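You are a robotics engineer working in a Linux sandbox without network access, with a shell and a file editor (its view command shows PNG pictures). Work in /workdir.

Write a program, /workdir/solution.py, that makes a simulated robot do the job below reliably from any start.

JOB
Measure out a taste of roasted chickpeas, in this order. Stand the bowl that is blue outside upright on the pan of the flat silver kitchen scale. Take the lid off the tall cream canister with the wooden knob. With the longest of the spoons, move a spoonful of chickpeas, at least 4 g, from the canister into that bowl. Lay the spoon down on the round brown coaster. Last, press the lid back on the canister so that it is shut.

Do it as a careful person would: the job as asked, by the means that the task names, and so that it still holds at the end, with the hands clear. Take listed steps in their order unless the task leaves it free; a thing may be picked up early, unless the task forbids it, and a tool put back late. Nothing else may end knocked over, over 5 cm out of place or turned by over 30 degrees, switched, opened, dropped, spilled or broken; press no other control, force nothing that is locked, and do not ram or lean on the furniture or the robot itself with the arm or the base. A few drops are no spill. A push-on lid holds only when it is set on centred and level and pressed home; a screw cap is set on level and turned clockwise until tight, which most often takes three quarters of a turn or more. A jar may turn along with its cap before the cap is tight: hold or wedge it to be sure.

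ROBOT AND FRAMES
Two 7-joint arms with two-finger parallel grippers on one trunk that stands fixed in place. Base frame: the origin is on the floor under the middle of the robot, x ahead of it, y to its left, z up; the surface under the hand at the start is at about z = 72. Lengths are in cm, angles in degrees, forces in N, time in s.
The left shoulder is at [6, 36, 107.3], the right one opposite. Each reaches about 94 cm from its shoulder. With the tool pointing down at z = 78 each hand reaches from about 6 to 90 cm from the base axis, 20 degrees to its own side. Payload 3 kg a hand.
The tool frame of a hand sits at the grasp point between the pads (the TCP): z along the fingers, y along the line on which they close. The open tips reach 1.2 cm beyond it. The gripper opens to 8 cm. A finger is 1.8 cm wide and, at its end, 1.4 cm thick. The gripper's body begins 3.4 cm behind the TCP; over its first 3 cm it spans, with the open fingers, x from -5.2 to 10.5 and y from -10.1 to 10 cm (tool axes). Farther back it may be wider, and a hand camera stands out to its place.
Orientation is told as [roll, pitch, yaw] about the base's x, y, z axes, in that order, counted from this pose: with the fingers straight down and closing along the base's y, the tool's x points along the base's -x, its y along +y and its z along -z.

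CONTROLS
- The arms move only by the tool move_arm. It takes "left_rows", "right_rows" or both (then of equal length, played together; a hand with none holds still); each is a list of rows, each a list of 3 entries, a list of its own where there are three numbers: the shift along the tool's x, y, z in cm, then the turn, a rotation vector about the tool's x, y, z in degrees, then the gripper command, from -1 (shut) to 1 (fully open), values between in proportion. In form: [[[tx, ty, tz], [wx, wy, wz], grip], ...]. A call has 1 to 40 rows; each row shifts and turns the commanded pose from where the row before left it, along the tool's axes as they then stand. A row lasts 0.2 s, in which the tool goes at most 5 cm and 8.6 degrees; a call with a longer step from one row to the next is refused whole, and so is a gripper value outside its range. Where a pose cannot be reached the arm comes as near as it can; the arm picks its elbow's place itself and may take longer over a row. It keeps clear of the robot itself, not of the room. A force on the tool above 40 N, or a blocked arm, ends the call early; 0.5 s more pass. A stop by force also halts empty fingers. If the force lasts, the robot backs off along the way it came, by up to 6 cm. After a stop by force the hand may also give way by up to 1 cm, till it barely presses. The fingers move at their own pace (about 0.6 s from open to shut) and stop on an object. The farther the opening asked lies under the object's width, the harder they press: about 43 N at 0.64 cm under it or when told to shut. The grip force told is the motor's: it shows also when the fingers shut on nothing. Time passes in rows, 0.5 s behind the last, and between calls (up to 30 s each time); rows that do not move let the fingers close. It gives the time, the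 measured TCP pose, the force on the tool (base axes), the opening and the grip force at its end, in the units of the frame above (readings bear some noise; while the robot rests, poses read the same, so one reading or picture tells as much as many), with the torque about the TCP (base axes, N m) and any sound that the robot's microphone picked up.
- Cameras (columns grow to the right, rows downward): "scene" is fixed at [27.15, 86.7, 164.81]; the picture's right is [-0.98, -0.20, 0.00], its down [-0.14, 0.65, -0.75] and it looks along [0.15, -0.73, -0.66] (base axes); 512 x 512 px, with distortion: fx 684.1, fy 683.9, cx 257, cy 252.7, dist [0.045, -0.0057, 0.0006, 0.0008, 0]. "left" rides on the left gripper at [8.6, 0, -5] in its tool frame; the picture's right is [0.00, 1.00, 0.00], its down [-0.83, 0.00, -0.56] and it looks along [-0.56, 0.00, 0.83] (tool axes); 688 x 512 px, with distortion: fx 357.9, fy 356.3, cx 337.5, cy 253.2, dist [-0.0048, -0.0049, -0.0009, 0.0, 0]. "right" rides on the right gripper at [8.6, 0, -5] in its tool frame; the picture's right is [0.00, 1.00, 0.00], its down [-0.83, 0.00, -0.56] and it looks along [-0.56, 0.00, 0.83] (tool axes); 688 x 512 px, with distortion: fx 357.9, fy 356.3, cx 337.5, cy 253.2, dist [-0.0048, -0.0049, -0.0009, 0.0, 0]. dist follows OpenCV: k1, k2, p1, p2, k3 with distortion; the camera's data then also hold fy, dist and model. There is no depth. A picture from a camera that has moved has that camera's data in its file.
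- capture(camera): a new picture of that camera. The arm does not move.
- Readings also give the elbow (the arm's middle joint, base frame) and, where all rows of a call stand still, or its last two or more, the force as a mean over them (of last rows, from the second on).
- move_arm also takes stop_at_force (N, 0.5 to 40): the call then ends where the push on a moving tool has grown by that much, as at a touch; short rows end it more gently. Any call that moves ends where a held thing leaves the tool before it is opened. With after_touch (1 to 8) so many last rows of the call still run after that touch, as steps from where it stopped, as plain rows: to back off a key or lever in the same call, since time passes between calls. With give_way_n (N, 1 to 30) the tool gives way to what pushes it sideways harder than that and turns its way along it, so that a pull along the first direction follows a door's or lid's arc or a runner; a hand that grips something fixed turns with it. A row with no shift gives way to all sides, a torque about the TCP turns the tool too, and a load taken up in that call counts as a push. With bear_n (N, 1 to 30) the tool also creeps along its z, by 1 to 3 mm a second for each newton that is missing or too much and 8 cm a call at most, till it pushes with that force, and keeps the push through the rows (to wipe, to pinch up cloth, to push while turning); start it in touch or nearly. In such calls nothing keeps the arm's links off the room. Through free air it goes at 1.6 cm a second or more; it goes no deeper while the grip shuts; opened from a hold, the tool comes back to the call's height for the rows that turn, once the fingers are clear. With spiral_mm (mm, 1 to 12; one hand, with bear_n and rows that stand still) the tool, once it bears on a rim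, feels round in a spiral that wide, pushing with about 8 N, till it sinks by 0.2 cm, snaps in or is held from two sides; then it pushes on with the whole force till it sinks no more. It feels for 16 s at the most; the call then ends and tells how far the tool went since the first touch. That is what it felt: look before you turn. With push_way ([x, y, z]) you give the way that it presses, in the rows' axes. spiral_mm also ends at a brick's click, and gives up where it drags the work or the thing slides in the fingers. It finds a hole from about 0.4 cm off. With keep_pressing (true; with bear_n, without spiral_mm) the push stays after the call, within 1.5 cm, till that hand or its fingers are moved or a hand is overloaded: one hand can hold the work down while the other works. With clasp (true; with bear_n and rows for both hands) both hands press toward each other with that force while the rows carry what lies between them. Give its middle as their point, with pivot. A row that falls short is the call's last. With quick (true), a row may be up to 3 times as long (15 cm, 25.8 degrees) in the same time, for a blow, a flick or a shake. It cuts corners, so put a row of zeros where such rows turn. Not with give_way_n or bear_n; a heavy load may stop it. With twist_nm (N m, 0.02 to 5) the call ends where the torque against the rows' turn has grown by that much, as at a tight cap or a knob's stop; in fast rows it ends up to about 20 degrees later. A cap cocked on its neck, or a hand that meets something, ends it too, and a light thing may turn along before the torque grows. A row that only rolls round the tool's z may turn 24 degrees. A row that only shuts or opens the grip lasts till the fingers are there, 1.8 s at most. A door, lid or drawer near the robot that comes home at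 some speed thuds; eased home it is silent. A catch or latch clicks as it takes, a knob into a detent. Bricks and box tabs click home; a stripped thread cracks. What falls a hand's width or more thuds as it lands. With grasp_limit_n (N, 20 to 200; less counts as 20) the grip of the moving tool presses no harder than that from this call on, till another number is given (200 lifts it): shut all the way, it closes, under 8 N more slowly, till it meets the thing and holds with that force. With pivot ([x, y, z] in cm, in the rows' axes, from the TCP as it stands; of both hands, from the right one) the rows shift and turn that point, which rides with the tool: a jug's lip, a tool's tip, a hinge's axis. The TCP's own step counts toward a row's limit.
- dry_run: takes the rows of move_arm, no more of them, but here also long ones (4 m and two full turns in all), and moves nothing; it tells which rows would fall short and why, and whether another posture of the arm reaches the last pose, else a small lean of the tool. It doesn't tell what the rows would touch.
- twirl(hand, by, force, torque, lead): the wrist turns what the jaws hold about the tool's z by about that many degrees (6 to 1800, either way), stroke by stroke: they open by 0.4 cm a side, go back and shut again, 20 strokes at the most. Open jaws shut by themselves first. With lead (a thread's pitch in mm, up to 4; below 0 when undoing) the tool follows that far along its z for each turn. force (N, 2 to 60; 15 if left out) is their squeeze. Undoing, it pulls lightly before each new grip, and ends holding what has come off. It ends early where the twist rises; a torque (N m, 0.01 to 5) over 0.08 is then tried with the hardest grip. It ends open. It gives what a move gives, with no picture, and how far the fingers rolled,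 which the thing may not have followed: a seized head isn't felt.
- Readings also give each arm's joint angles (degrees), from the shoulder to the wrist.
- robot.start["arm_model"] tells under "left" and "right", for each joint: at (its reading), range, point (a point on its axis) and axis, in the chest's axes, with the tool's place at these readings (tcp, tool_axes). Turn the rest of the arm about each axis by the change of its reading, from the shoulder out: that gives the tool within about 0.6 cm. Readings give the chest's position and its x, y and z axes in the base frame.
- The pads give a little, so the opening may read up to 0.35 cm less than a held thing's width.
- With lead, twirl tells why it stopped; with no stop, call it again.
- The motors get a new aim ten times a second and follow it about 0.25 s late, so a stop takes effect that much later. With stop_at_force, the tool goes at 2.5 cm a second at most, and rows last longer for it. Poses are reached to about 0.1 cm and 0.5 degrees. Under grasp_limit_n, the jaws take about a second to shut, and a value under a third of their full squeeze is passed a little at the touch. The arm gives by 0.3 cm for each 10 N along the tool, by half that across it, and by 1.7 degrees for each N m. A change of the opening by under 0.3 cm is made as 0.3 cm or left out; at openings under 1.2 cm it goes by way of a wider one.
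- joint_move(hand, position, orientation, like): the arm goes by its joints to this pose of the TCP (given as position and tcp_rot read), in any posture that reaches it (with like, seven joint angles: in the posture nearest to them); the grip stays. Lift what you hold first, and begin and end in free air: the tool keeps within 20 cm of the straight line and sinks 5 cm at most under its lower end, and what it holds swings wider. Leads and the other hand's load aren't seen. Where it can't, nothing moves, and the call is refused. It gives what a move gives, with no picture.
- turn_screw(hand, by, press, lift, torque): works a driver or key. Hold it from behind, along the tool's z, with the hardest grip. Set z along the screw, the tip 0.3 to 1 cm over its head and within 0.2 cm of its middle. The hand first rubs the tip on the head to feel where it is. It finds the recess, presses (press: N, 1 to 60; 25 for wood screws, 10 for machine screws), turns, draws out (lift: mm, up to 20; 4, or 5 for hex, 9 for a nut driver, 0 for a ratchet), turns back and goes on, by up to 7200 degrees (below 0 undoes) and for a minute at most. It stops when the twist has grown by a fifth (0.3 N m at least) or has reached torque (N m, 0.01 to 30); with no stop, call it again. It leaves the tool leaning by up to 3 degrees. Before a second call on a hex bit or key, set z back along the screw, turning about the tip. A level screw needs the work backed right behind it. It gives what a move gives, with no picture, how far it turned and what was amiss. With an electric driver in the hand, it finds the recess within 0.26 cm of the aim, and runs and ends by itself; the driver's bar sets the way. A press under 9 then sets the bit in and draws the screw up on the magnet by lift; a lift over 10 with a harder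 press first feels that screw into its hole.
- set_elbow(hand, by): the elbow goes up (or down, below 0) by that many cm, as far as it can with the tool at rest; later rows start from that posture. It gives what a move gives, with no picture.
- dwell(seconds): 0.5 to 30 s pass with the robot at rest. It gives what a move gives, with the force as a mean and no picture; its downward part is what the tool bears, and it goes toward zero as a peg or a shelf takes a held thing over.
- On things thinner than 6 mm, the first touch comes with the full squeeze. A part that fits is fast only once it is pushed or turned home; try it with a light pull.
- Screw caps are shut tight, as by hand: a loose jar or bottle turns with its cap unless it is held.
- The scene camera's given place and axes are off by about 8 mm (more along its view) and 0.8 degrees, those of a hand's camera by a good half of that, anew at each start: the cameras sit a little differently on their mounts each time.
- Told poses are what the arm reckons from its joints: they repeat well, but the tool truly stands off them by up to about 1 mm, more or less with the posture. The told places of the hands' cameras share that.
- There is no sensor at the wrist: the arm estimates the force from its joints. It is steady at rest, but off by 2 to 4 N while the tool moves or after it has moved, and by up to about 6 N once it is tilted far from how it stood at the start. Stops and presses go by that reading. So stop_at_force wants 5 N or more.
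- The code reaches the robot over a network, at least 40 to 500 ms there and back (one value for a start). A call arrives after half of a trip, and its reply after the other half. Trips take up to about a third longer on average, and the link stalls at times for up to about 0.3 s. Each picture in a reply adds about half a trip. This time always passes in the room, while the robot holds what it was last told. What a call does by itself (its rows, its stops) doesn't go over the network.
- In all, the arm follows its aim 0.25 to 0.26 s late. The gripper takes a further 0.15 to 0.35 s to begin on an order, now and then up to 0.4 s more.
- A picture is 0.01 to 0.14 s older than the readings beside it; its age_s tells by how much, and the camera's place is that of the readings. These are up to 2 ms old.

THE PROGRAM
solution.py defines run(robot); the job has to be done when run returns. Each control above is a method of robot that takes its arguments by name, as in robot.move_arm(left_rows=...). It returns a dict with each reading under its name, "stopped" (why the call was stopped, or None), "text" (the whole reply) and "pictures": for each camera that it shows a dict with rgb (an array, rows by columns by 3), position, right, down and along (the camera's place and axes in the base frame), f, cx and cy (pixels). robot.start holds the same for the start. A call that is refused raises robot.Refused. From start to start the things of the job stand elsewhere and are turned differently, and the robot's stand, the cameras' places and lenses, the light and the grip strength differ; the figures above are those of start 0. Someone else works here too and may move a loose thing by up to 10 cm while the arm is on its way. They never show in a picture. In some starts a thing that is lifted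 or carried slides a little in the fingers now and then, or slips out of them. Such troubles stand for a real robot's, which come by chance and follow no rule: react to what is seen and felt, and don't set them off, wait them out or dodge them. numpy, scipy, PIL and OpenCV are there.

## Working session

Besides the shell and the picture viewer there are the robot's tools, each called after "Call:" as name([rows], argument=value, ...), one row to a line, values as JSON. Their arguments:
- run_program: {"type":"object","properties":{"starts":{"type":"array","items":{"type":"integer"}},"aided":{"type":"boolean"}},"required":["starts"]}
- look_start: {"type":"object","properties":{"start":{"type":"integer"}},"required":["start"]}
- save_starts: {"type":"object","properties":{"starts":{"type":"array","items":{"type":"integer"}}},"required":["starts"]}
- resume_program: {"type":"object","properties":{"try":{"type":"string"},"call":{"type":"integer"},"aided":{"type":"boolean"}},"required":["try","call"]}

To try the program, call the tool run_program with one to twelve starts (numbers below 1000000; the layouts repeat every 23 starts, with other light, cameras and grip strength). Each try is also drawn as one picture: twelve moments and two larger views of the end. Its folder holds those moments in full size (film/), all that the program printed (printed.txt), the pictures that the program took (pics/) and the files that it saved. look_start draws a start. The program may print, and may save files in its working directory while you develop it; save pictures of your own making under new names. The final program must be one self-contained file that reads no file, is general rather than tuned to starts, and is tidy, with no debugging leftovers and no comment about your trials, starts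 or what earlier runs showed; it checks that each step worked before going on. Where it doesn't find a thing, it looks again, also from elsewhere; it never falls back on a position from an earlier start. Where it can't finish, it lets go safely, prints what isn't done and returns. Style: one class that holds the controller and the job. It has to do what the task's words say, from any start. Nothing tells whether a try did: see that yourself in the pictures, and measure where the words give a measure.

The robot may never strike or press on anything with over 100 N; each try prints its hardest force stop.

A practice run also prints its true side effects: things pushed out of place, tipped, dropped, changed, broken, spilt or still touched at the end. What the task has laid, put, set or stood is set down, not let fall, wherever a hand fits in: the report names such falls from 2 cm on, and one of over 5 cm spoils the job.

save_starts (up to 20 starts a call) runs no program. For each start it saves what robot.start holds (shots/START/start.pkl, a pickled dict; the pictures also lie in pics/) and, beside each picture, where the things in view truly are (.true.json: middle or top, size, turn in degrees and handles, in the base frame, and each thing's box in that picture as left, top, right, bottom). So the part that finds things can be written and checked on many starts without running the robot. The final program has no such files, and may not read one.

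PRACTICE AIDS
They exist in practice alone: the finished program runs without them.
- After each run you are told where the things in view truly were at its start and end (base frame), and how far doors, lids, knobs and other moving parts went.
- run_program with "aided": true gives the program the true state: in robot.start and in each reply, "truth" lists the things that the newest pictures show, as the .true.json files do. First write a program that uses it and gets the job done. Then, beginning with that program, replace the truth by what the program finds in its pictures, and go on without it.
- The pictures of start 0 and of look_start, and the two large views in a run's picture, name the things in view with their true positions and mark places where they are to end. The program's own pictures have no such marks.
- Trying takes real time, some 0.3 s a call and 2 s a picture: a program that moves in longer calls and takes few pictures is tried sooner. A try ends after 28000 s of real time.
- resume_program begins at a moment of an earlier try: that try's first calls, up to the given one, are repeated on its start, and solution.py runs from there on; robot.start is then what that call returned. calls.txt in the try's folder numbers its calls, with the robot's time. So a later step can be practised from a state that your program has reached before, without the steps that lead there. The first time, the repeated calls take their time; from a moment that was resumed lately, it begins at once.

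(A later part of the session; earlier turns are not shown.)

```bash
cd /workdir; mkdir -p dev; cat > dev/summ.py <<'E'
import json,pickle,sys
for s in range(40):
    T={}
    names=[]
    for c in ['scene','left','right']:
        for t in json.load(open(f'shots/{s}/pics/000_{c}.true.json'))['things']:
            T.setdefault(t['name'],t)
    d=pickle.load(open(f'shots/{s}/start.pkl','rb'))
    print('==',s,d['left_position'],d['left_tcp_rot'],d['right_position'],d['right_tcp_rot'],d['pictures']['scene']['position'],d['pictures']['scene']['along'],d['pictures']['scene']['f'])
    for n in ['rinsing bowl','kitchen scale','kitchen scale pan','chickpea canister','lid','spoon','coaster']:
        t=T.pop(n,None)
        if t: print('   ',n,t.get('centre',t.get('top')),t['size'],t['yaw'],t.get('foot_top_z'),t.get('handles'))
        else: print('   ',n,'NOT SEEN')
    print('    others',list(T))
E
python3 dev/summ.py | head -215
```

```text
== 0 [63.29, 26.34, 109.17] [0.0, 0.1, 0.0] [63.78, -20.98, 102.0] [0.0, 0.0, 0.0] [ 27.15  86.7  164.81] [ 0.1519 -0.7313 -0.6649] 684.1
    rinsing bowl [40.9, 17.2, 75.4] [15.0, 14.8, 6.8] 161.0 [72.0, 78.8] None
    kitchen scale [49.0, -26.0, 72.9] [17.0, 22.0, 1.8] -90.0 [72.0, 73.8] None
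    kitchen scale pan [50.8, -26.0, 73.8] [14.6, 14.0] -90.0 None None
    chickpea canister [67.4, -2.2, 78.7] [10.6, 10.6, 13.5] 103.0 [72.0, 85.5] None
    lid [67.4, -2.2, 86.3] [11.2, 11.2, 4.4] 103.0 [84.1, 88.5] [[67.4, -2.2, 88.0]]
    spoon [41.5, -3.7, 72.9] [18.9, 3.9, 1.8] 42.0 [72.0, 73.8] [[39.5, -5.5, 72.8]]
    coaster [67.8, 11.9, 72.3] [10.0, 10.0, 0.6] 109.0 [72.0, 72.6] None
    others ['mug', 'saucer', 'paper napkin', 'teaspoon', 'tea cup']
== 1 [57.08, 24.92, 105.52] [0.0, 0.0, 0.0] [51.12, -17.76, 99.79] [0.0, 0.0, -0.1] [ 91.34 -58.89 134.68] [-0.4642  0.6615 -0.589 ] 462.6
    rinsing bowl [38.5, 17.4, 75.4] [15.0, 14.8, 6.8] 91.0 [72.0, 78.8] None
    kitchen scale [49.0, -21.0, 72.9] [17.0, 22.0, 1.8] -90.0 [72.0, 73.8] None
    kitchen scale pan [50.8, -21.0, 73.8] [14.6, 14.0] -90.0 None None
    chickpea canister [66.4, -3.8, 78.7] [10.6, 10.6, 13.5] -56.0 [72.0, 85.5] None
    lid [66.4, -3.8, 86.3] [11.2, 11.2, 4.4] -56.0 [84.1, 88.5] [[66.4, -3.8, 88.0]]
    spoon [44.7, 4.8, 72.9] [18.9, 3.9, 1.8] -4.0 [72.0, 73.8] [[42.1, 4.9, 72.8]]
    coaster [77.6, 17.9, 72.3] [10.0, 10.0, 0.6] 10.0 [72.0, 72.6] None
    others ['mug', 'kitchen scale tare button', 'saucer', 'paper napkin', 'tea cup']
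== 2 [48.83, 22.84, 99.93] [0.0, 0.0, 0.0] [48.08, -19.82, 102.86] [0.0, 0.0, 0.0] [126.96   0.99 135.65] [-0.7569 -0.0082 -0.6535] 503.8
    rinsing bowl [52.8, 22.7, 75.4] [15.0, 14.8, 6.8] -160.0 [72.0, 78.8] None
    kitchen scale [54.0, -21.0, 72.9] [17.0, 22.0, 1.8] -90.0 [72.0, 73.8] None
    kitchen scale pan [55.8, -21.0, 73.8] [14.6, 14.0] -90.0 None None
    chickpea canister [69.8, -2.8, 78.7] [10.6, 10.6, 13.5] -47.0 [72.0, 85.5] None
    lid [69.8, -2.8, 86.3] [11.2, 11.2, 4.4] -47.0 [84.1, 88.5] [[69.8, -2.8, 88.0]]
    spoon [45.6, -0.7, 72.9] [18.9, 3.9, 1.8] -122.0 [72.0, 73.8] [[47.0, 1.5, 72.8]]
    coaster [87.7, 14.8, 72.3] [10.0, 10.0, 0.6] 23.0 [72.0, 72.6] None
    others ['kitchen scale tare button', 'mug', 'saucer', 'paper napkin']
== 3 [62.46, 29.84, 98.87] [0.0, 0.0, 0.0] [63.51, -23.81, 109.19] [0.0, 0.0, 0.0] [129.02   1.85 139.52] [-0.7421 -0.0028 -0.6703] 514.8
    rinsing bowl [41.6, 25.0, 75.4] [15.0, 14.8, 6.8] -88.0 [72.0, 78.8] None
    kitchen scale NOT SEEN
    kitchen scale pan [50.8, -16.0, 73.8] [14.6, 14.0] -90.0 None None
    chickpea canister [69.9, 0.7, 78.7] [10.6, 10.6, 13.5] -59.0 [72.0, 85.5] None
    lid [69.9, 0.7, 86.3] [11.2, 11.2, 4.4] -59.0 [84.1, 88.5] [[69.9, 0.7, 88.0]]
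    spoon [48.3, 6.2, 72.9] [18.9, 3.9, 1.8] -64.0 [72.0, 73.8] [[47.1, 8.6, 72.8]]
    coaster [90.6, 12.2, 72.3] [10.0, 10.0, 0.6] -1.0 [72.0, 72.6] None
    others ['mug', 'paper napkin', 'tea cup', 'serving tray', 'saucer']
== 4 [62.74, 15.55, 106.58] [0.1, -0.1, 0.1] [52.21, -28.31, 104.16] [0.0, 0.0, -0.1] [103.31 -49.24 146.93] [-0.4694  0.5335 -0.7036] 540.7
    rinsing bowl [51.8, 9.2, 75.4] [15.0, 14.8, 6.8] -4.0 [72.0, 78.8] None
    kitchen scale [54.0, -26.0, 72.9] [17.0, 22.0, 1.8] -90.0 [72.0, 73.8] None
    kitchen scale pan [55.8, -26.0, 73.8] [14.6, 14.0] -90.0 None None
    chickpea canister [78.2, -12.6, 78.7] [10.6, 10.6, 13.5] 170.0 [72.0, 85.5] None
    lid [78.2, -12.6, 86.3] [11.2, 11.2, 4.4] 170.0 [84.1, 88.5] [[78.2, -12.6, 88.0]]
    spoon [50.6, -9.4, 72.9] [18.9, 3.9, 1.8] 22.0 [72.0, 73.8] [[48.2, -10.4, 72.8]]
    coaster [86.9, 9.1, 72.3] [10.0, 10.0, 0.6] 16.0 [72.0, 72.6] None
    others ['kitchen scale tare button', 'mug', 'saucer', 'paper napkin', 'tea cup']
== 5 [52.1, 35.04, 100.01] [0.0, 0.0, 0.0] [63.98, -15.55, 105.63] [0.0, 0.0, 0.0] [103.87   4.6  143.58] [-0.7034  0.036  -0.7099] 498.5
    rinsing bowl [39.4, 27.0, 75.4] [15.0, 14.8, 6.8] -80.0 [72.0, 78.8] None
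    kitchen scale NOT SEEN
    kitchen scale pan [45.8, -16.0, 73.8] [14.6, 14.0] -90.0 None None
    chickpea canister [67.8, 3.5, 78.7] [10.6, 10.6, 13.5] -111.0 [72.0, 85.5] None
    lid [67.8, 3.5, 86.3] [11.2, 11.2, 4.4] -111.0 [84.1, 88.5] [[67.8, 3.5, 88.0]]
    spoon [36.8, 6.0, 72.9] [18.9, 3.9, 1.8] 38.0 [72.0, 73.8] [[34.7, 4.4, 72.8]]
    coaster [58.8, 17.7, 72.3] [10.0, 10.0, 0.6] -10.0 [72.0, 72.6] None
    others ['mug', 'paper napkin', 'saucer', 'teaspoon', 'tea cup']
== 6 [62.03, 27.43, 102.38] [0.0, 0.0, 0.0] [48.94, -16.51, 106.23] [-0.1, 0.0, -0.1] [ 38.95  65.53 135.46] [ 0.2326 -0.7589 -0.6083] 433.3
    rinsing bowl [53.6, 16.9, 75.4] [15.0, 14.8, 6.8] -80.0 [72.0, 78.8] None
    kitchen scale [54.0, -21.0, 72.9] [17.0, 22.0, 1.8] -90.0 [72.0, 73.8] None
    kitchen scale pan [55.8, -21.0, 73.8] [14.6, 14.0] -90.0 None None
    chickpea canister [68.6, -2.5, 78.7] [10.6, 10.6, 13.5] 26.0 [72.0, 85.5] None
    lid [68.6, -2.5, 86.3] [11.2, 11.2, 4.4] 26.0 [84.1, 88.5] [[68.6, -2.5, 88.0]]
    spoon [48.1, -0.9, 72.9] [18.9, 3.9, 1.8] 35.0 [72.0, 73.8] [[45.9, -2.4, 72.8]]
    coaster [88.6, 14.6, 72.3] [10.0, 10.0, 0.6] 166.0 [72.0, 72.6] None
    others ['mug', 'kitchen scale tare button', 'paper napkin', 'tea cup', 'serving tray']
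== 7 [58.54, 38.13, 100.99] [0.1, 0.0, -0.1] [56.94, -24.44, 109.05] [0.0, 0.0, -0.1] [120.48  33.51 143.96] [-0.6696 -0.2565 -0.697 ] 503.3
    rinsing bowl [42.6, 21.1, 75.4] [15.0, 14.8, 6.8] -142.0 [72.0, 78.8] None
    kitchen scale [49.0, -21.0, 72.9] [17.0, 22.0, 1.8] -90.0 [72.0, 73.8] None
    kitchen scale pan [50.8, -21.0, 73.8] [14.6, 14.0] -90.0 None None
    chickpea canister [65.9, -3.6, 78.7] [10.6, 10.6, 13.5] 129.0 [72.0, 85.5] None
    lid [65.9, -3.6, 86.3] [11.2, 11.2, 4.4] 129.0 [84.1, 88.5] [[65.9, -3.6, 88.0]]
    spoon [42.9, 4.4, 72.9] [18.9, 3.9, 1.8] -165.0 [72.0, 73.8] [[45.4, 5.1, 72.8]]
    coaster [90.0, 14.2, 72.3] [10.0, 10.0, 0.6] 20.0 [72.0, 72.6] None
    others ['mug', 'paper napkin', 'tea cup', 'serving tray', 'low stool']
== 8 [49.63, 35.61, 103.71] [-0.1, -0.1, 0.2] [62.84, -3.92, 101.72] [0.0, 0.0, 0.0] [ 12.35 -57.99 128.85] [ 0.3797  0.7594 -0.5283] 627.7
    rinsing bowl [36.6, 26.4, 75.4] [15.0, 14.8, 6.8] -49.0 [72.0, 78.8] None
    kitchen scale [44.0, -16.0, 72.9] [17.0, 22.0, 1.8] -90.0 [72.0, 73.8] None
    kitchen scale pan [45.8, -16.0, 73.8] [14.6, 14.0] -90.0 None None
    chickpea canister [59.3, 19.3, 78.7] [10.6, 10.6, 13.5] 173.0 [72.0, 85.5] None
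    lid [59.3, 19.3, 86.3] [11.2, 11.2, 4.4] 173.0 [84.1, 88.5] [[59.3, 19.3, 88.0]]
    spoon [53.5, 5.6, 72.9] [18.9, 3.9, 1.8] 30.0 [72.0, 73.8] [[51.2, 4.3, 72.8]]
    coaster [79.3, 22.1, 72.3] [10.0, 10.0, 0.6] 180.0 [72.0, 72.6] None
    others ['mug', 'paper napkin', 'saucer', 'teaspoon', 'tea cup']
== 9 [56.01, 17.59, 106.43] [0.0, 0.0, 0.0] [61.71, -31.69, 98.62] [0.0, 0.0, 0.0] [108.99 -13.22 143.96] [-0.6821  0.0992 -0.7245] 510.2
    rinsing bowl [42.4, 15.5, 75.4] [15.0, 14.8, 6.8] -62.0 [72.0, 78.8] None
    kitchen scale [44.0, -21.0, 72.9] [17.0, 22.0, 1.8] -90.0 [72.0, 73.8] None
    kitchen scale pan [45.8, -21.0, 73.8] [14.6, 14.0] -90.0 None None
    chickpea canister [66.6, -11.8, 78.7] [10.6, 10.6, 13.5] 169.0 [72.0, 85.5] None
    lid [66.6, -11.8, 86.3] [11.2, 11.2, 4.4] 169.0 [84.1, 88.5] [[66.6, -11.8, 88.0]]
    spoon [44.2, -2.3, 72.9] [18.9, 3.9, 1.8] -13.0 [72.0, 73.8] [[41.6, -1.7, 72.8]]
    coaster [74.8, 14.4, 72.3] [10.0, 10.0, 0.6] -76.0 [72.0, 72.6] None
    others ['saucer', 'teaspoon', 'milk jug', 'mug', 'sugar bowl lid', 'tea bag']
== 10 [53.85, 22.67, 103.86] [0.0, 0.0, 0.0] [55.88, -18.13, 101.32] [0.0, 0.0, 0.0] [ 30.98 -69.94 137.64] [ 0.1287  0.7774 -0.6157] 456.1
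    rinsing bowl [43.0, 21.8, 75.4] [15.0, 14.8, 6.8] 91.0 [72.0, 78.8] None
    kitchen scale [44.0, -21.0, 72.9] [17.0, 22.0, 1.8] -90.0 [72.0, 73.8] None
    kitchen scale pan [45.8, -21.0, 73.8] [14.6, 14.0] -90.0 None None
    chickpea canister [58.6, -2.3, 78.7] [10.6, 10.6, 13.5] 170.0 [72.0, 85.5] None
    lid [58.6, -2.3, 86.3] [11.2, 11.2, 4.4] 170.0 [84.1, 88.5] [[58.6, -2.3, 88.0]]
    spoon [36.5, 6.0, 72.9] [18.9, 3.9, 1.8] -166.0 [72.0, 73.8] [[39.1, 6.6, 72.8]]
    coaster [84.8, 11.7, 72.3] [10.0, 10.0, 0.6] -12.0 [72.0, 72.6] None
    others ['mug', 'saucer', 'teaspoon', 'kitchen scale tare button', 'paper napkin']
== 11 [46.67, 28.65, 105.91] [0.1, -0.1, 0.0] [53.24, -12.4, 99.5] [0.0, 0.0, 0.0] [118.46 -24.82 137.06] [-0.7079  0.2866 -0.6456] 526.2
    rinsing bowl [38.4, 25.9, 75.4] [15.0, 14.8, 6.8] -87.0 [72.0, 78.8] None
    kitchen scale [44.0, -16.0, 72.9] [17.0, 22.0, 1.8] -90.0 [72.0, 73.8] None
    kitchen scale pan [45.8, -16.0, 73.8] [14.6, 14.0] -90.0 None None
    chickpea canister [67.7, 10.1, 78.7] [10.6, 10.6, 13.5] -160.0 [72.0, 85.5] None
    lid [67.7, 10.1, 86.3] [11.2, 11.2, 4.4] -160.0 [84.1, 88.5] [[67.7, 10.1, 88.0]]
    spoon [36.9, 11.2, 72.9] [18.9, 3.9, 1.8] -10.0 [72.0, 73.8] [[34.3, 11.7, 72.8]]
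    coaster [84.8, 9.6, 72.3] [10.0, 10.0, 0.6] -64.0 [72.0, 72.6] None
    others ['saucer', 'kitchen scale tare button', 'mug', 'teaspoon', 'paper napkin']
== 12 [45.04, 25.73, 109.48] [0.0, 0.0, 0.0] [63.17, -23.36, 98.62] [0.0, 0.0, 0.0] [ 77.32  57.54 152.98] [-0.3146 -0.6207 -0.7182] 461.3
    rinsing bowl [44.9, 22.8, 75.4] [15.0, 14.8, 6.8] 14.0 [72.0, 78.8] None
    kitchen scale [44.0, -21.0, 72.9] [17.0, 22.0, 1.8] -90.0 [72.0, 73.8] None
    kitchen scale pan [45.8, -21.0, 73.8] [14.6, 14.0] -90.0 None None
    chickpea canister [65.9, -3.0, 78.7] [10.6, 10.6, 13.5] -17.0 [72.0, 85.5] None
    lid [65.9, -3.0, 86.3] [11.2, 11.2, 4.4] -17.0 [84.1, 88.5] [[65.9, -3.0, 88.0]]
    spoon [41.8, 5.2, 72.9] [18.9, 3.9, 1.8] 7.0 [72.0, 73.8] [[39.2, 4.9, 72.8]]
    coaster [83.2, 4.0, 72.3] [10.0, 10.0, 0.6] 122.0 [72.0, 72.6] None
    others ['saucer', 'teaspoon', 'sugar bowl lid', 'milk jug', 'mug', 'sugar bowl', 'kitchen scale tare button']
== 13 [60.38, 23.19, 107.51] [0.0, 0.0, 0.1] [46.84, -25.13, 103.84] [0.0, 0.0, 0.0] [100.23   2.85 153.03] [-0.5681 -0.0299 -0.8224] 515.2
    rinsing bowl [41.5, 9.8, 75.4] [15.0, 14.8, 6.8] -85.0 [72.0, 78.8] None
    kitchen scale [49.0, -26.0, 72.9] [17.0, 22.0, 1.8] -90.0 [72.0, 73.8] None
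    kitchen scale pan [50.8, -26.0, 73.8] [14.6, 14.0] -90.0 None None
    chickpea canister [73.6, -4.2, 78.7] [10.6, 10.6, 13.5] 124.0 [72.0, 85.5] None
    lid [73.6, -4.2, 86.3] [11.2, 11.2, 4.4] 124.0 [84.1, 88.5] [[73.6, -4.2, 88.0]]
    spoon [50.2, -9.2, 72.9] [18.9, 3.9, 1.8] -25.0 [72.0, 73.8] [[47.8, -8.1, 72.8]]
    coaster [74.2, 11.4, 72.3] [10.0, 10.0, 0.6] 119.0 [72.0, 72.6] None
    others ['mug', 'kitchen scale tare button', 'paper napkin', 'tea cup', 'saucer']
== 14 [65.06, 25.57, 99.04] [0.0, 0.1, 0.1] [61.67, -23.19, 107.26] [0.0, 0.0, 0.0] [101.13 -90.36 151.35] [-0.4459  0.7144 -0.5392] 670.1
    rinsing bowl [38.1, 16.4, 75.4] [15.0, 14.8, 6.8] -168.0 [72.0, 78.8] None
    kitchen scale NOT SEEN
    kitchen scale pan [40.8, -21.0, 73.8] [14.6, 14.0] -90.0 None None
    chickpea canister [58.0, -12.5, 78.7] [10.6, 10.6, 13.5] 171.0 [72.0, 85.5] None
    lid [58.0, -12.5, 86.3] [11.2, 11.2, 4.4] 171.0 [84.1, 88.5] [[58.0, -12.5, 88.0]]
    spoon [35.0, -3.9, 72.9] [18.9, 3.9, 1.8] 165.0 [72.0, 73.8] [[37.5, -4.6, 72.8]]
    coaster [78.3, 6.1, 72.3] [10.0, 10.0, 0.6] 158.0 [72.0, 72.6] None
    others ['mug', 'tea cup', 'serving tray', 'paper napkin', 'low stool']
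== 15 [54.39, 23.85, 109.28] [0.0, 0.0, 0.0] [50.34, -18.3, 104.12] [0.1, -0.1, -0.1] [102.96 -32.59 136.  ] [-0.6529  0.4158 -0.6331] 596.3
    rinsing bowl [43.3, 18.5, 75.4] [15.0, 14.8, 6.8] -148.0 [72.0, 78.8] None
    kitchen scale [49.0, -21.0, 72.9] [17.0, 22.0, 1.8] -90.0 [72.0, 73.8] None
    kitchen scale pan [50.8, -21.0, 73.8] [14.6, 14.0] -90.0 None None
    chickpea canister [69.6, -7.9, 78.7] [10.6, 10.6, 13.5] -62.0 [72.0, 85.5] None
    lid [69.6, -7.9, 86.3] [11.2, 11.2, 4.4] -62.0 [84.1, 88.5] [[69.6, -7.9, 88.0]]
    spoon [40.2, 0.8, 72.9] [18.9, 3.9, 1.8] -4.0 [72.0, 73.8] [[37.6, 1.0, 72.8]]
    coaster [65.9, 14.6, 72.3] [10.0, 10.0, 0.6] -7.0 [72.0, 72.6] None
    others ['kitchen scale tare button', 'mug', 'saucer', 'paper napkin', 'teaspoon']
== 16 [49.71, 28.13, 108.61] [0.0, 0.0, 0.0] [52.62, -21.1, 108.4] [0.0, 0.0, 0.0] [ 99.56 -54.01 190.44] [-0.3989  0.4091 -0.8207] 684.1
    rinsing bowl [37.3, 21.0, 75.4] [15.0, 14.8, 6.8] -106.0 [72.0, 78.8] None
    kitchen scale [44.0, -21.0, 72.9] [17.0, 22.0, 1.8] -90.0 [72.0, 73.8] None
    kitchen scale pan [45.8, -21.0, 73.8] [14.6, 14.0] -90.0 None None
    chickpea canister [59.5, -3.4, 78.7] [10.6, 10.6, 13.5] -153.0 [72.0, 85.5] None
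    lid [59.5, -3.4, 86.3] [11.2, 11.2, 4.4] -153.0 [84.1, 88.5] [[59.5, -3.4, 88.0]]
    spoon [43.1, 1.3, 72.9] [18.9, 3.9, 1.8] 54.0 [72.0, 73.8] [[41.6, -0.9, 72.8]]
    coaster [85.0, 1.8, 72.3] [10.0, 10.0, 0.6] 62.0 [72.0, 72.6] None
    others ['mug', 'saucer', 'kitchen scale tare button', 'paper napkin', 'teaspoon']
== 17 [56.43, 22.3, 104.84] [0.0, -0.1, 0.0] [61.18, -31.44, 100.06] [0.0, 0.0, 0.0] [109.19   1.39 140.33] [-0.7054 -0.0721 -0.7052] 465.7
    rinsing bowl [46.8, 12.9, 75.4] [15.0, 14.8, 6.8] -48.0 [72.0, 78.8] None
    kitchen scale [49.0, -26.0, 72.9] [17.0, 22.0, 1.8] -90.0 [72.0, 73.8] None
    kitchen scale pan [50.8, -26.0, 73.8] [14.6, 14.0] -90.0 None None
    chickpea canister [73.8, -5.7, 78.7] [10.6, 10.6, 13.5] 97.0 [72.0, 85.5] None
    lid [73.8, -5.7, 86.3] [11.2, 11.2, 4.4] 97.0 [84.1, 88.5] [[73.8, -5.7, 88.0]]
    spoon [48.4, -3.8, 72.9] [18.9, 3.9, 1.8] -167.0 [72.0, 73.8] [[51.0, -3.2, 72.8]]
    coaster [70.6, 8.0, 72.3] [10.0, 10.0, 0.6] 103.0 [72.0, 72.6] None
    others ['mug', 'saucer', 'teaspoon', 'kitchen scale tare button', 'paper napkin']
== 18 [50.41, 13.44, 101.66] [0.0, 0.0, 0.0] [48.9, -19.32, 105.54] [0.0, 0.0, 0.0] [  8.41 -61.36 138.18] [ 0.3889  0.6845 -0.6166] 499.3
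    rinsing bowl [39.2, 11.1, 75.4] [15.0, 14.8, 6.8] -63.0 [72.0, 78.8] None
    kitchen scale [49.0, -26.0, 72.9] [17.0, 22.0, 1.8] -90.0 [72.0, 73.8] None
    kitchen scale pan [50.8, -26.0, 73.8] [14.6, 14.0] -90.0 None None
    chickpea canister [62.8, -1.3, 78.7] [10.6, 10.6, 13.5] -179.0 [72.0, 85.5] None
    lid [62.8, -1.3, 86.3] [11.2, 11.2, 4.4] -179.0 [84.1, 88.5] [[62.8, -1.3, 88.0]]
    spoon [42.4, -5.8, 72.9] [18.9, 3.9, 1.8] -158.0 [72.0, 73.8] [[44.8, -4.8, 72.8]]
    coaster [77.9, -6.4, 72.3] [10.0, 10.0, 0.6] 165.0 [72.0, 72.6] None
    others ['mug', 'kitchen scale tare button', 'saucer', 'paper napkin']
== 19 [48.68, 22.58, 107.2] [0.0, 0.1, 0.1] [48.69, -19.48, 98.97] [-0.1, 0.1, 0.1] [102.9    1.72 153.38] [-0.5566 -0.0104 -0.8307] 539.7
    rinsing bowl [49.1, 17.9, 75.4] [15.0, 14.8, 6.8] -178.0 [72.0, 78.8] None
    kitchen scale [49.0, -21.0, 72.9] [17.0, 22.0, 1.8] -90.0 [72.0, 73.8] None
    kitchen scale pan [50.8, -21.0, 73.8] [14.6, 14.0] -90.0 None None
    chickpea canister [73.4, 13.4, 78.7] [10.6, 10.6, 13.5] 176.0 [72.0, 85.5] None
    lid [73.4, 13.4, 86.3] [11.2, 11.2, 4.4] 176.0 [84.1, 88.5] [[73.4, 13.4, 88.0]]
    spoon [50.6, -1.8, 72.9] [18.9, 3.9, 1.8] 28.0 [72.0, 73.8] [[48.3, -3.0, 72.8]]
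    coaster [78.6, -0.4, 72.3] [10.0, 10.0, 0.6] -3.0 [72.0, 72.6] None
    others ['kitchen scale tare button', 'saucer', 'mug', 'teaspoon', 'paper napkin']
== 20 [47.7, 21.73, 105.66] [0.1, 0.0, -0.1] [54.76, -32.71, 103.66] [-0.1, 0.0, 0.0] [ 82.46  47.99 150.16] [-0.4133 -0.5805 -0.7016] 449.8
    rinsing bowl [41.5, 16.1, 75.4] [15.0, 14.8, 6.8] -58.0 [72.0, 78.8] None
    kitchen scale [49.0, -26.0, 72.9] [17.0, 22.0, 1.8] -90.0 [72.0, 73.8] None
    kitchen scale pan [50.8, -26.0, 73.8] [14.6, 14.0] -90.0 None None
    chickpea canister [63.0, -10.2, 78.7] [10.6, 10.6, 13.5] 171.0 [72.0, 85.5] None
    lid [63.0, -10.2, 86.3] [11.2, 11.2, 4.4] 171.0 [84.1, 88.5] [[63.0, -10.2, 88.0]]
    spoon [43.4, -1.0, 72.9] [18.9, 3.9, 1.8] -10.0 [72.0, 73.8] [[40.8, -0.6, 72.8]]
    coaster [79.3, -7.7, 72.3] [10.0, 10.0, 0.6] 48.0 [72.0, 72.6] None
    others ['kitchen scale tare button', 'saucer', 'mug', 'teaspoon', 'paper napkin']
== 21 [53.91, 21.57, 99.05] [0.0, 0.0, 0.1] [51.29, -18.52, 102.71] [0.0, 0.0, -0.1] [ 32.02 -72.22 135.86] [ 0.1472  0.7702 -0.6205] 489.6
    rinsing bowl [36.9, 11.5, 75.4] [15.0, 14.8, 6.8] -2.0 [72.0, 78.8] None
    kitchen scale [44.0, -26.0, 72.9] [17.0, 22.0, 1.8] -90.0 [72.0, 73.8] None
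    kitchen scale pan [45.8, -26.0, 73.8] [14.6, 14.0] -90.0 None None
    chickpea canister [70.2, -7.1, 78.7] [10.6, 10.6, 13.5] 125.0 [72.0, 85.5] None
    lid [70.2, -7.1, 86.3] [11.2, 11.2, 4.4] 125.0 [84.1, 88.5] [[70.2, -7.1, 88.0]]
    spoon [39.7, -6.6, 72.9] [18.9, 3.9, 1.8] -39.0 [72.0, 73.8] [[37.6, -5.0, 72.8]]
    coaster [57.1, 10.5, 72.3] [10.0, 10.0, 0.6] -167.0 [72.0, 72.6] None
    others ['mug', 'paper napkin', 'tea cup', 'kitchen scale tare button', 'saucer']
== 22 [53.45, 31.75, 102.35] [0.0, 0.0, 0.0] [64.65, -17.18, 109.52] [0.0, 0.0, 0.0] [ 57.33 -86.66 173.26] [-0.0638  0.6894 -0.7216] 670.2
    rinsing bowl [39.3, 22.5, 75.4] [15.0, 14.8, 6.8] 68.0 [72.0, 78.8] None
    kitchen scale NOT SEEN
    kitchen scale pan [45.8, -21.0, 73.8] [14.6, 14.0] -90.0 None None
    chickpea canister [66.0, -6.0, 78.7] [10.6, 10.6, 13.5] -171.0 [72.0, 85.5] None
    lid [66.0, -6.0, 86.3] [11.2, 11.2, 4.4] -171.0 [84.1, 88.5] [[66.0, -6.0, 88.0]]
    spoon [44.0, 1.0, 72.9] [18.9, 3.9, 1.8] 65.0 [72.0, 73.8] [[42.9, -1.4, 72.8]]
    coaster [82.7, 3.7, 72.3] [10.0, 10.0, 0.6] 1.0 [72.0, 72.6] None
    others ['mug', 'paper napkin', 'tea cup', 'serving tray', 'saucer', 'teaspoon']
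== 23 [46.85, 21.29, 107.21] [0.0, 0.0, 0.0] [52.68, -25.34, 99.5] [0.0, 0.0, -0.1] [ 83.22 -41.08 149.36] [-0.4464  0.4323 -0.7835] 494.0
    rinsing bowl [40.9, 17.2, 75.4] [15.0, 14.8, 6.8] 161.0 [72.0, 78.8] None
    kitchen scale [49.0, -26.0, 72.9] [17.0, 22.0, 1.8] -90.0 [72.0, 73.8] None
    kitchen scale pan [50.8, -26.0, 73.8] [14.6, 14.0] -90.0 None None
    chickpea canister [67.4, -2.2, 78.7] [10.6, 10.6, 13.5] 103.0 [72.0, 85.5] None
    lid [67.4, -2.2, 86.3] [11.2, 11.2, 4.4] 103.0 [84.1, 88.5] [[67.4, -2.2, 88.0]]
    spoon [41.5, -3.7, 72.9] [18.9, 3.9, 1.8] 42.0 [72.0, 73.8] [[39.5, -5.5, 72.8]]
    coaster [67.8, 11.9, 72.3] [10.0, 10.0, 0.6] 109.0 [72.0, 72.6] None
```

```bash
cd /workdir; cat > dev/mont.py <<'E'
import cv2,numpy as np
for k in range(4):
    ims=[]
    for s in range(k*6,k*6+6):
        im=cv2.imread(f'shots/{s}/pics/000_scene.png'); cv2.putText(im,str(s),(5,25),0,1,(0,255,255),2); ims.append(im)
    cv2.imwrite(f'dev/m{k}.png',np.vstack([np.hstack(ims[:3]),np.hstack(ims[3:])]))
E
python3 dev/mont.py
```

```text
(no output)
```

View /workdir/dev/m0.png

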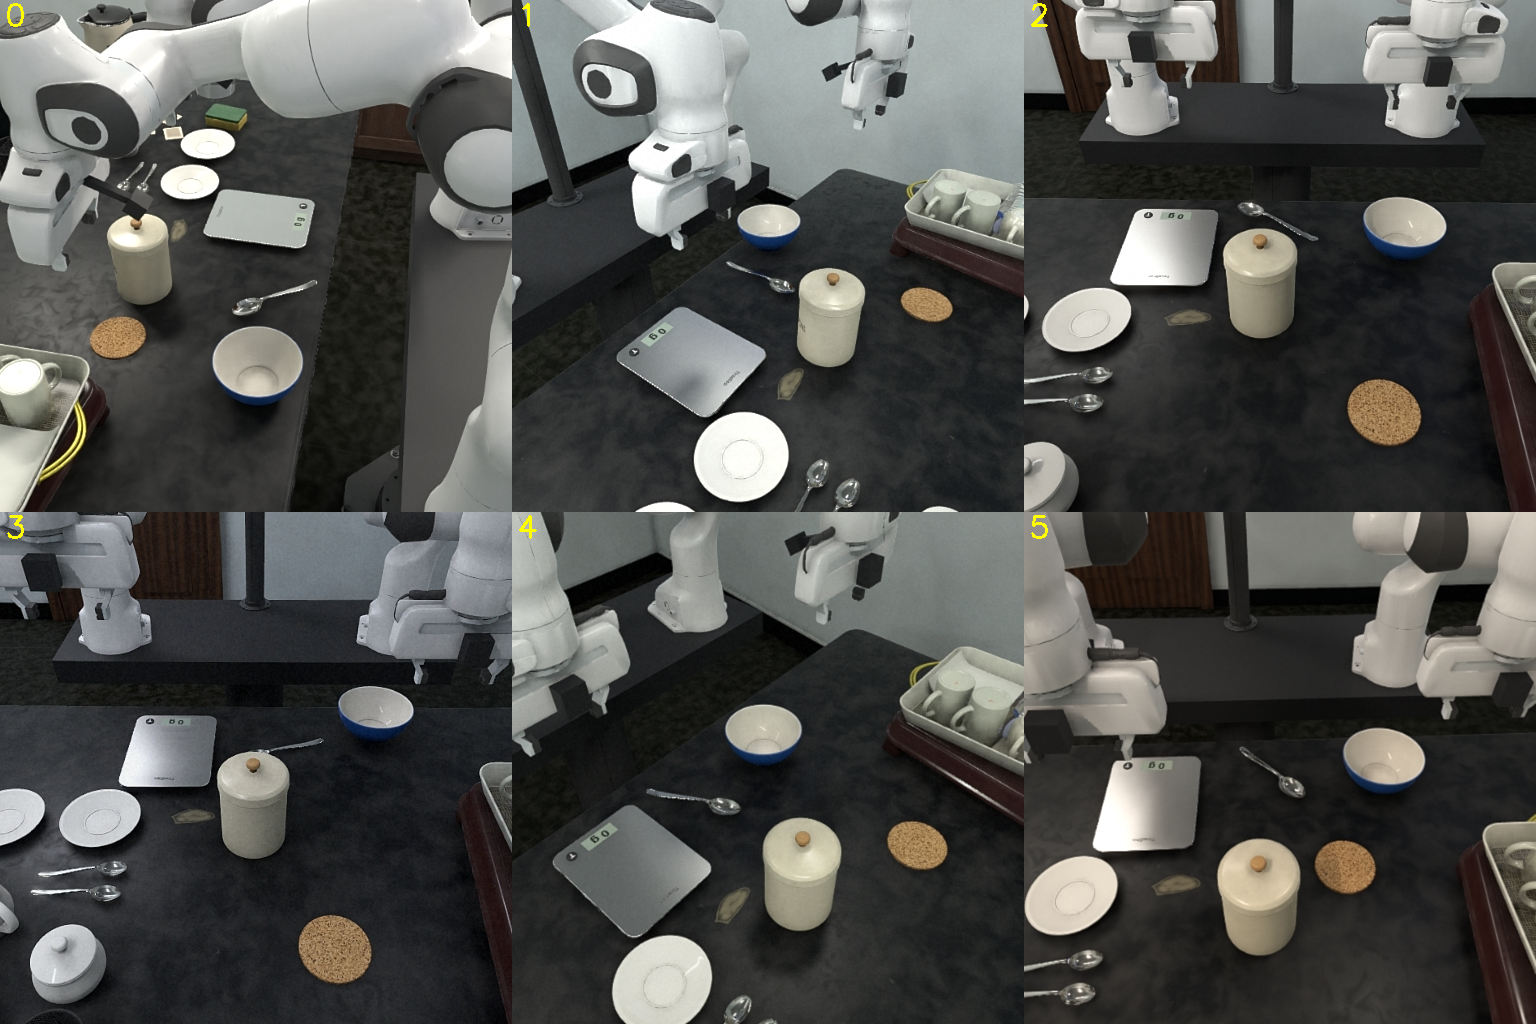

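View /workdir/dev/m1.png

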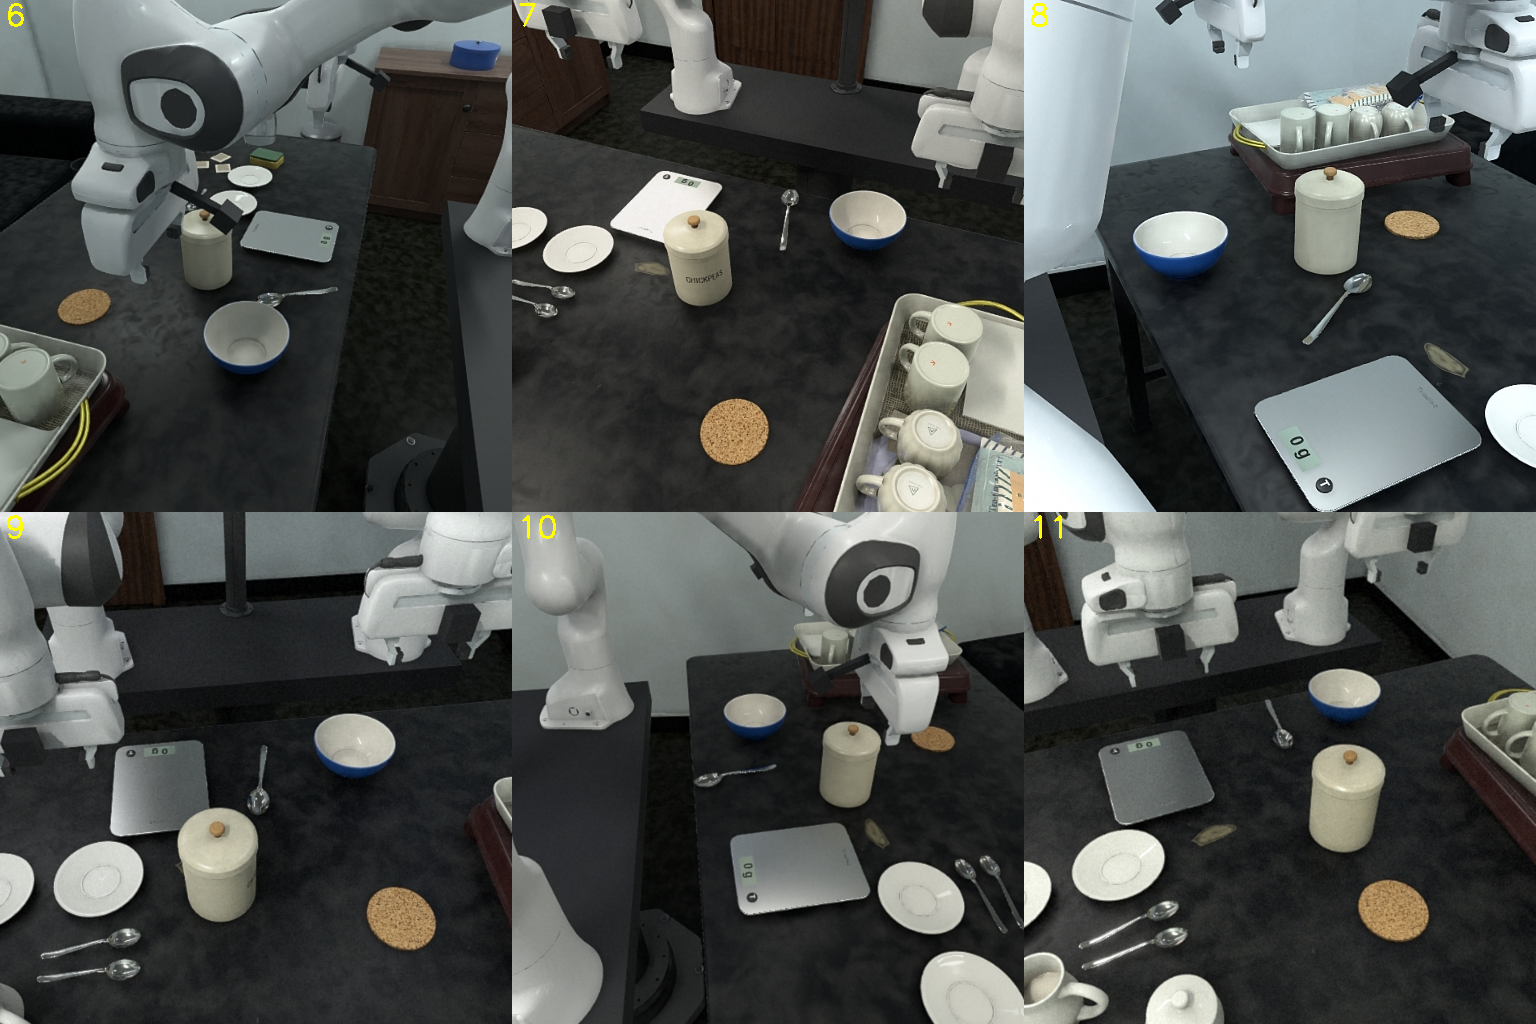

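View /workdir/dev/m2.png

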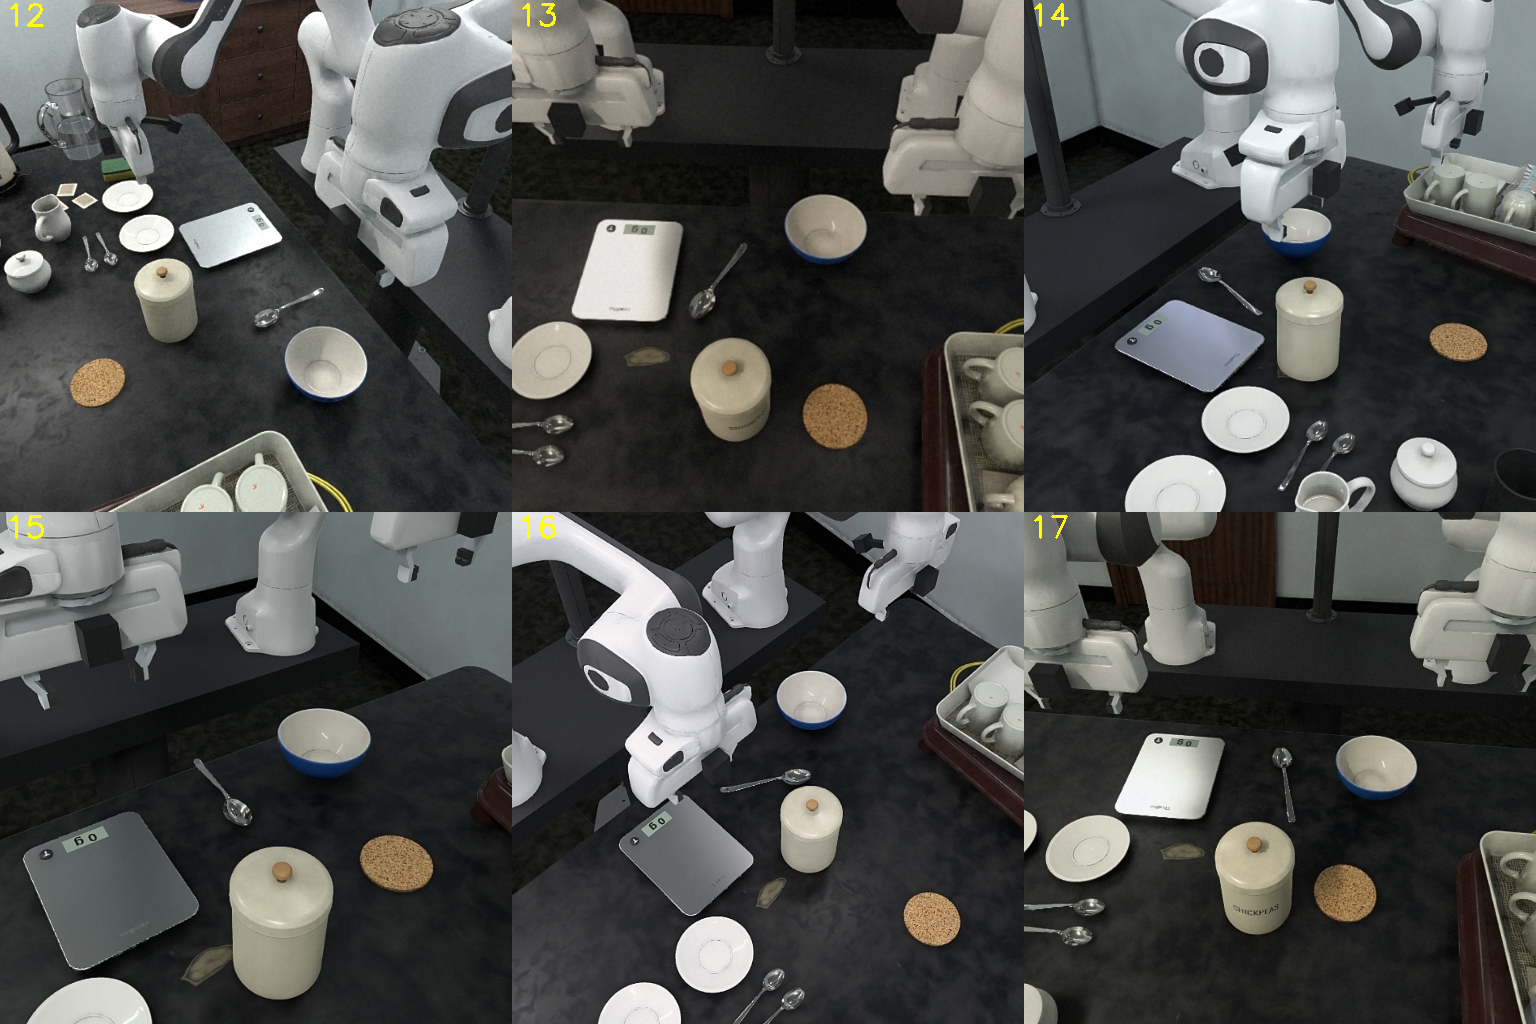

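View /workdir/dev/m3.png

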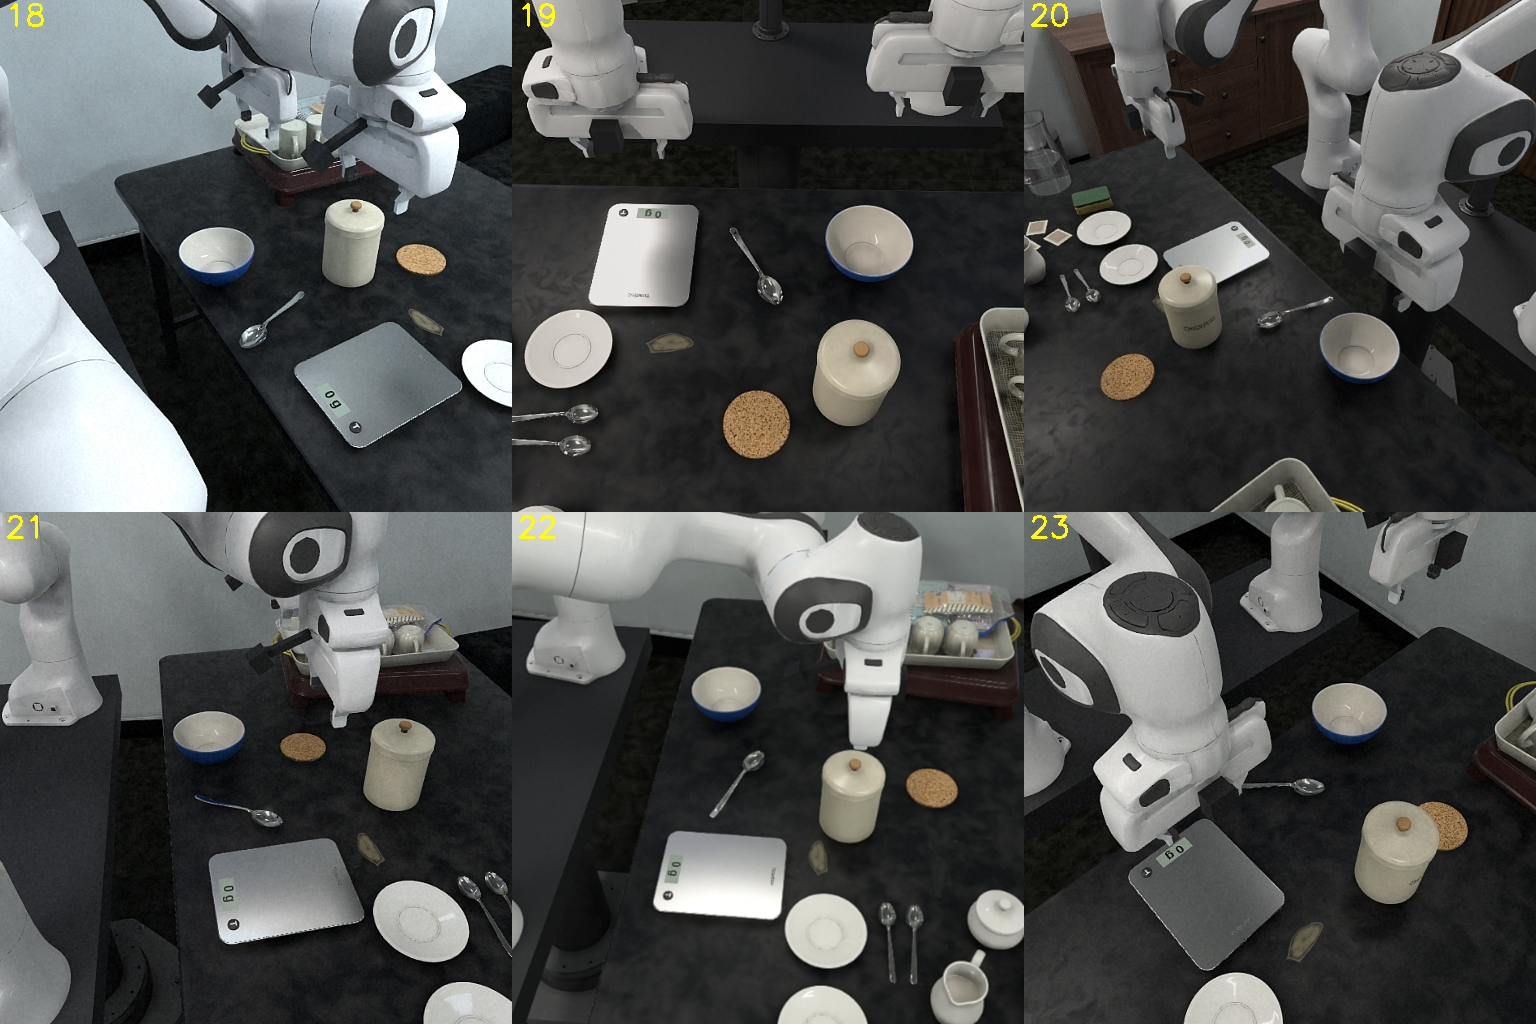

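```bash
cd /workdir; cat > dev/z.py <<'E'
import cv2,numpy as np
def crop(s,c,x0,y0,w,h,k):
    im=cv2.imread(f'shots/{s}/pics/000_{c}.png')[y0:y0+h,x0:x0+w]
    return cv2.resize(im,None,fx=k,fy=k,interpolation=cv2.INTER_CUBIC)
a=crop(8,'scene',240,150,128,200,4); b=crop(15,'scene',170,230,200,200,4); 
cv2.imwrite('dev/z.png',np.hstack([a,b]))
ims=[]
for s in [2,8,11,18]:
    ims.append(np.hstack([cv2.imread(f'shots/{s}/pics/000_right.png'),cv2.imread(f'shots/{s}/pics/000_left.png')]))
cv2.imwrite('dev/z2.png',np.vstack(ims[:2]))
E
python3 dev/z.py
```

```text
(no output)
```

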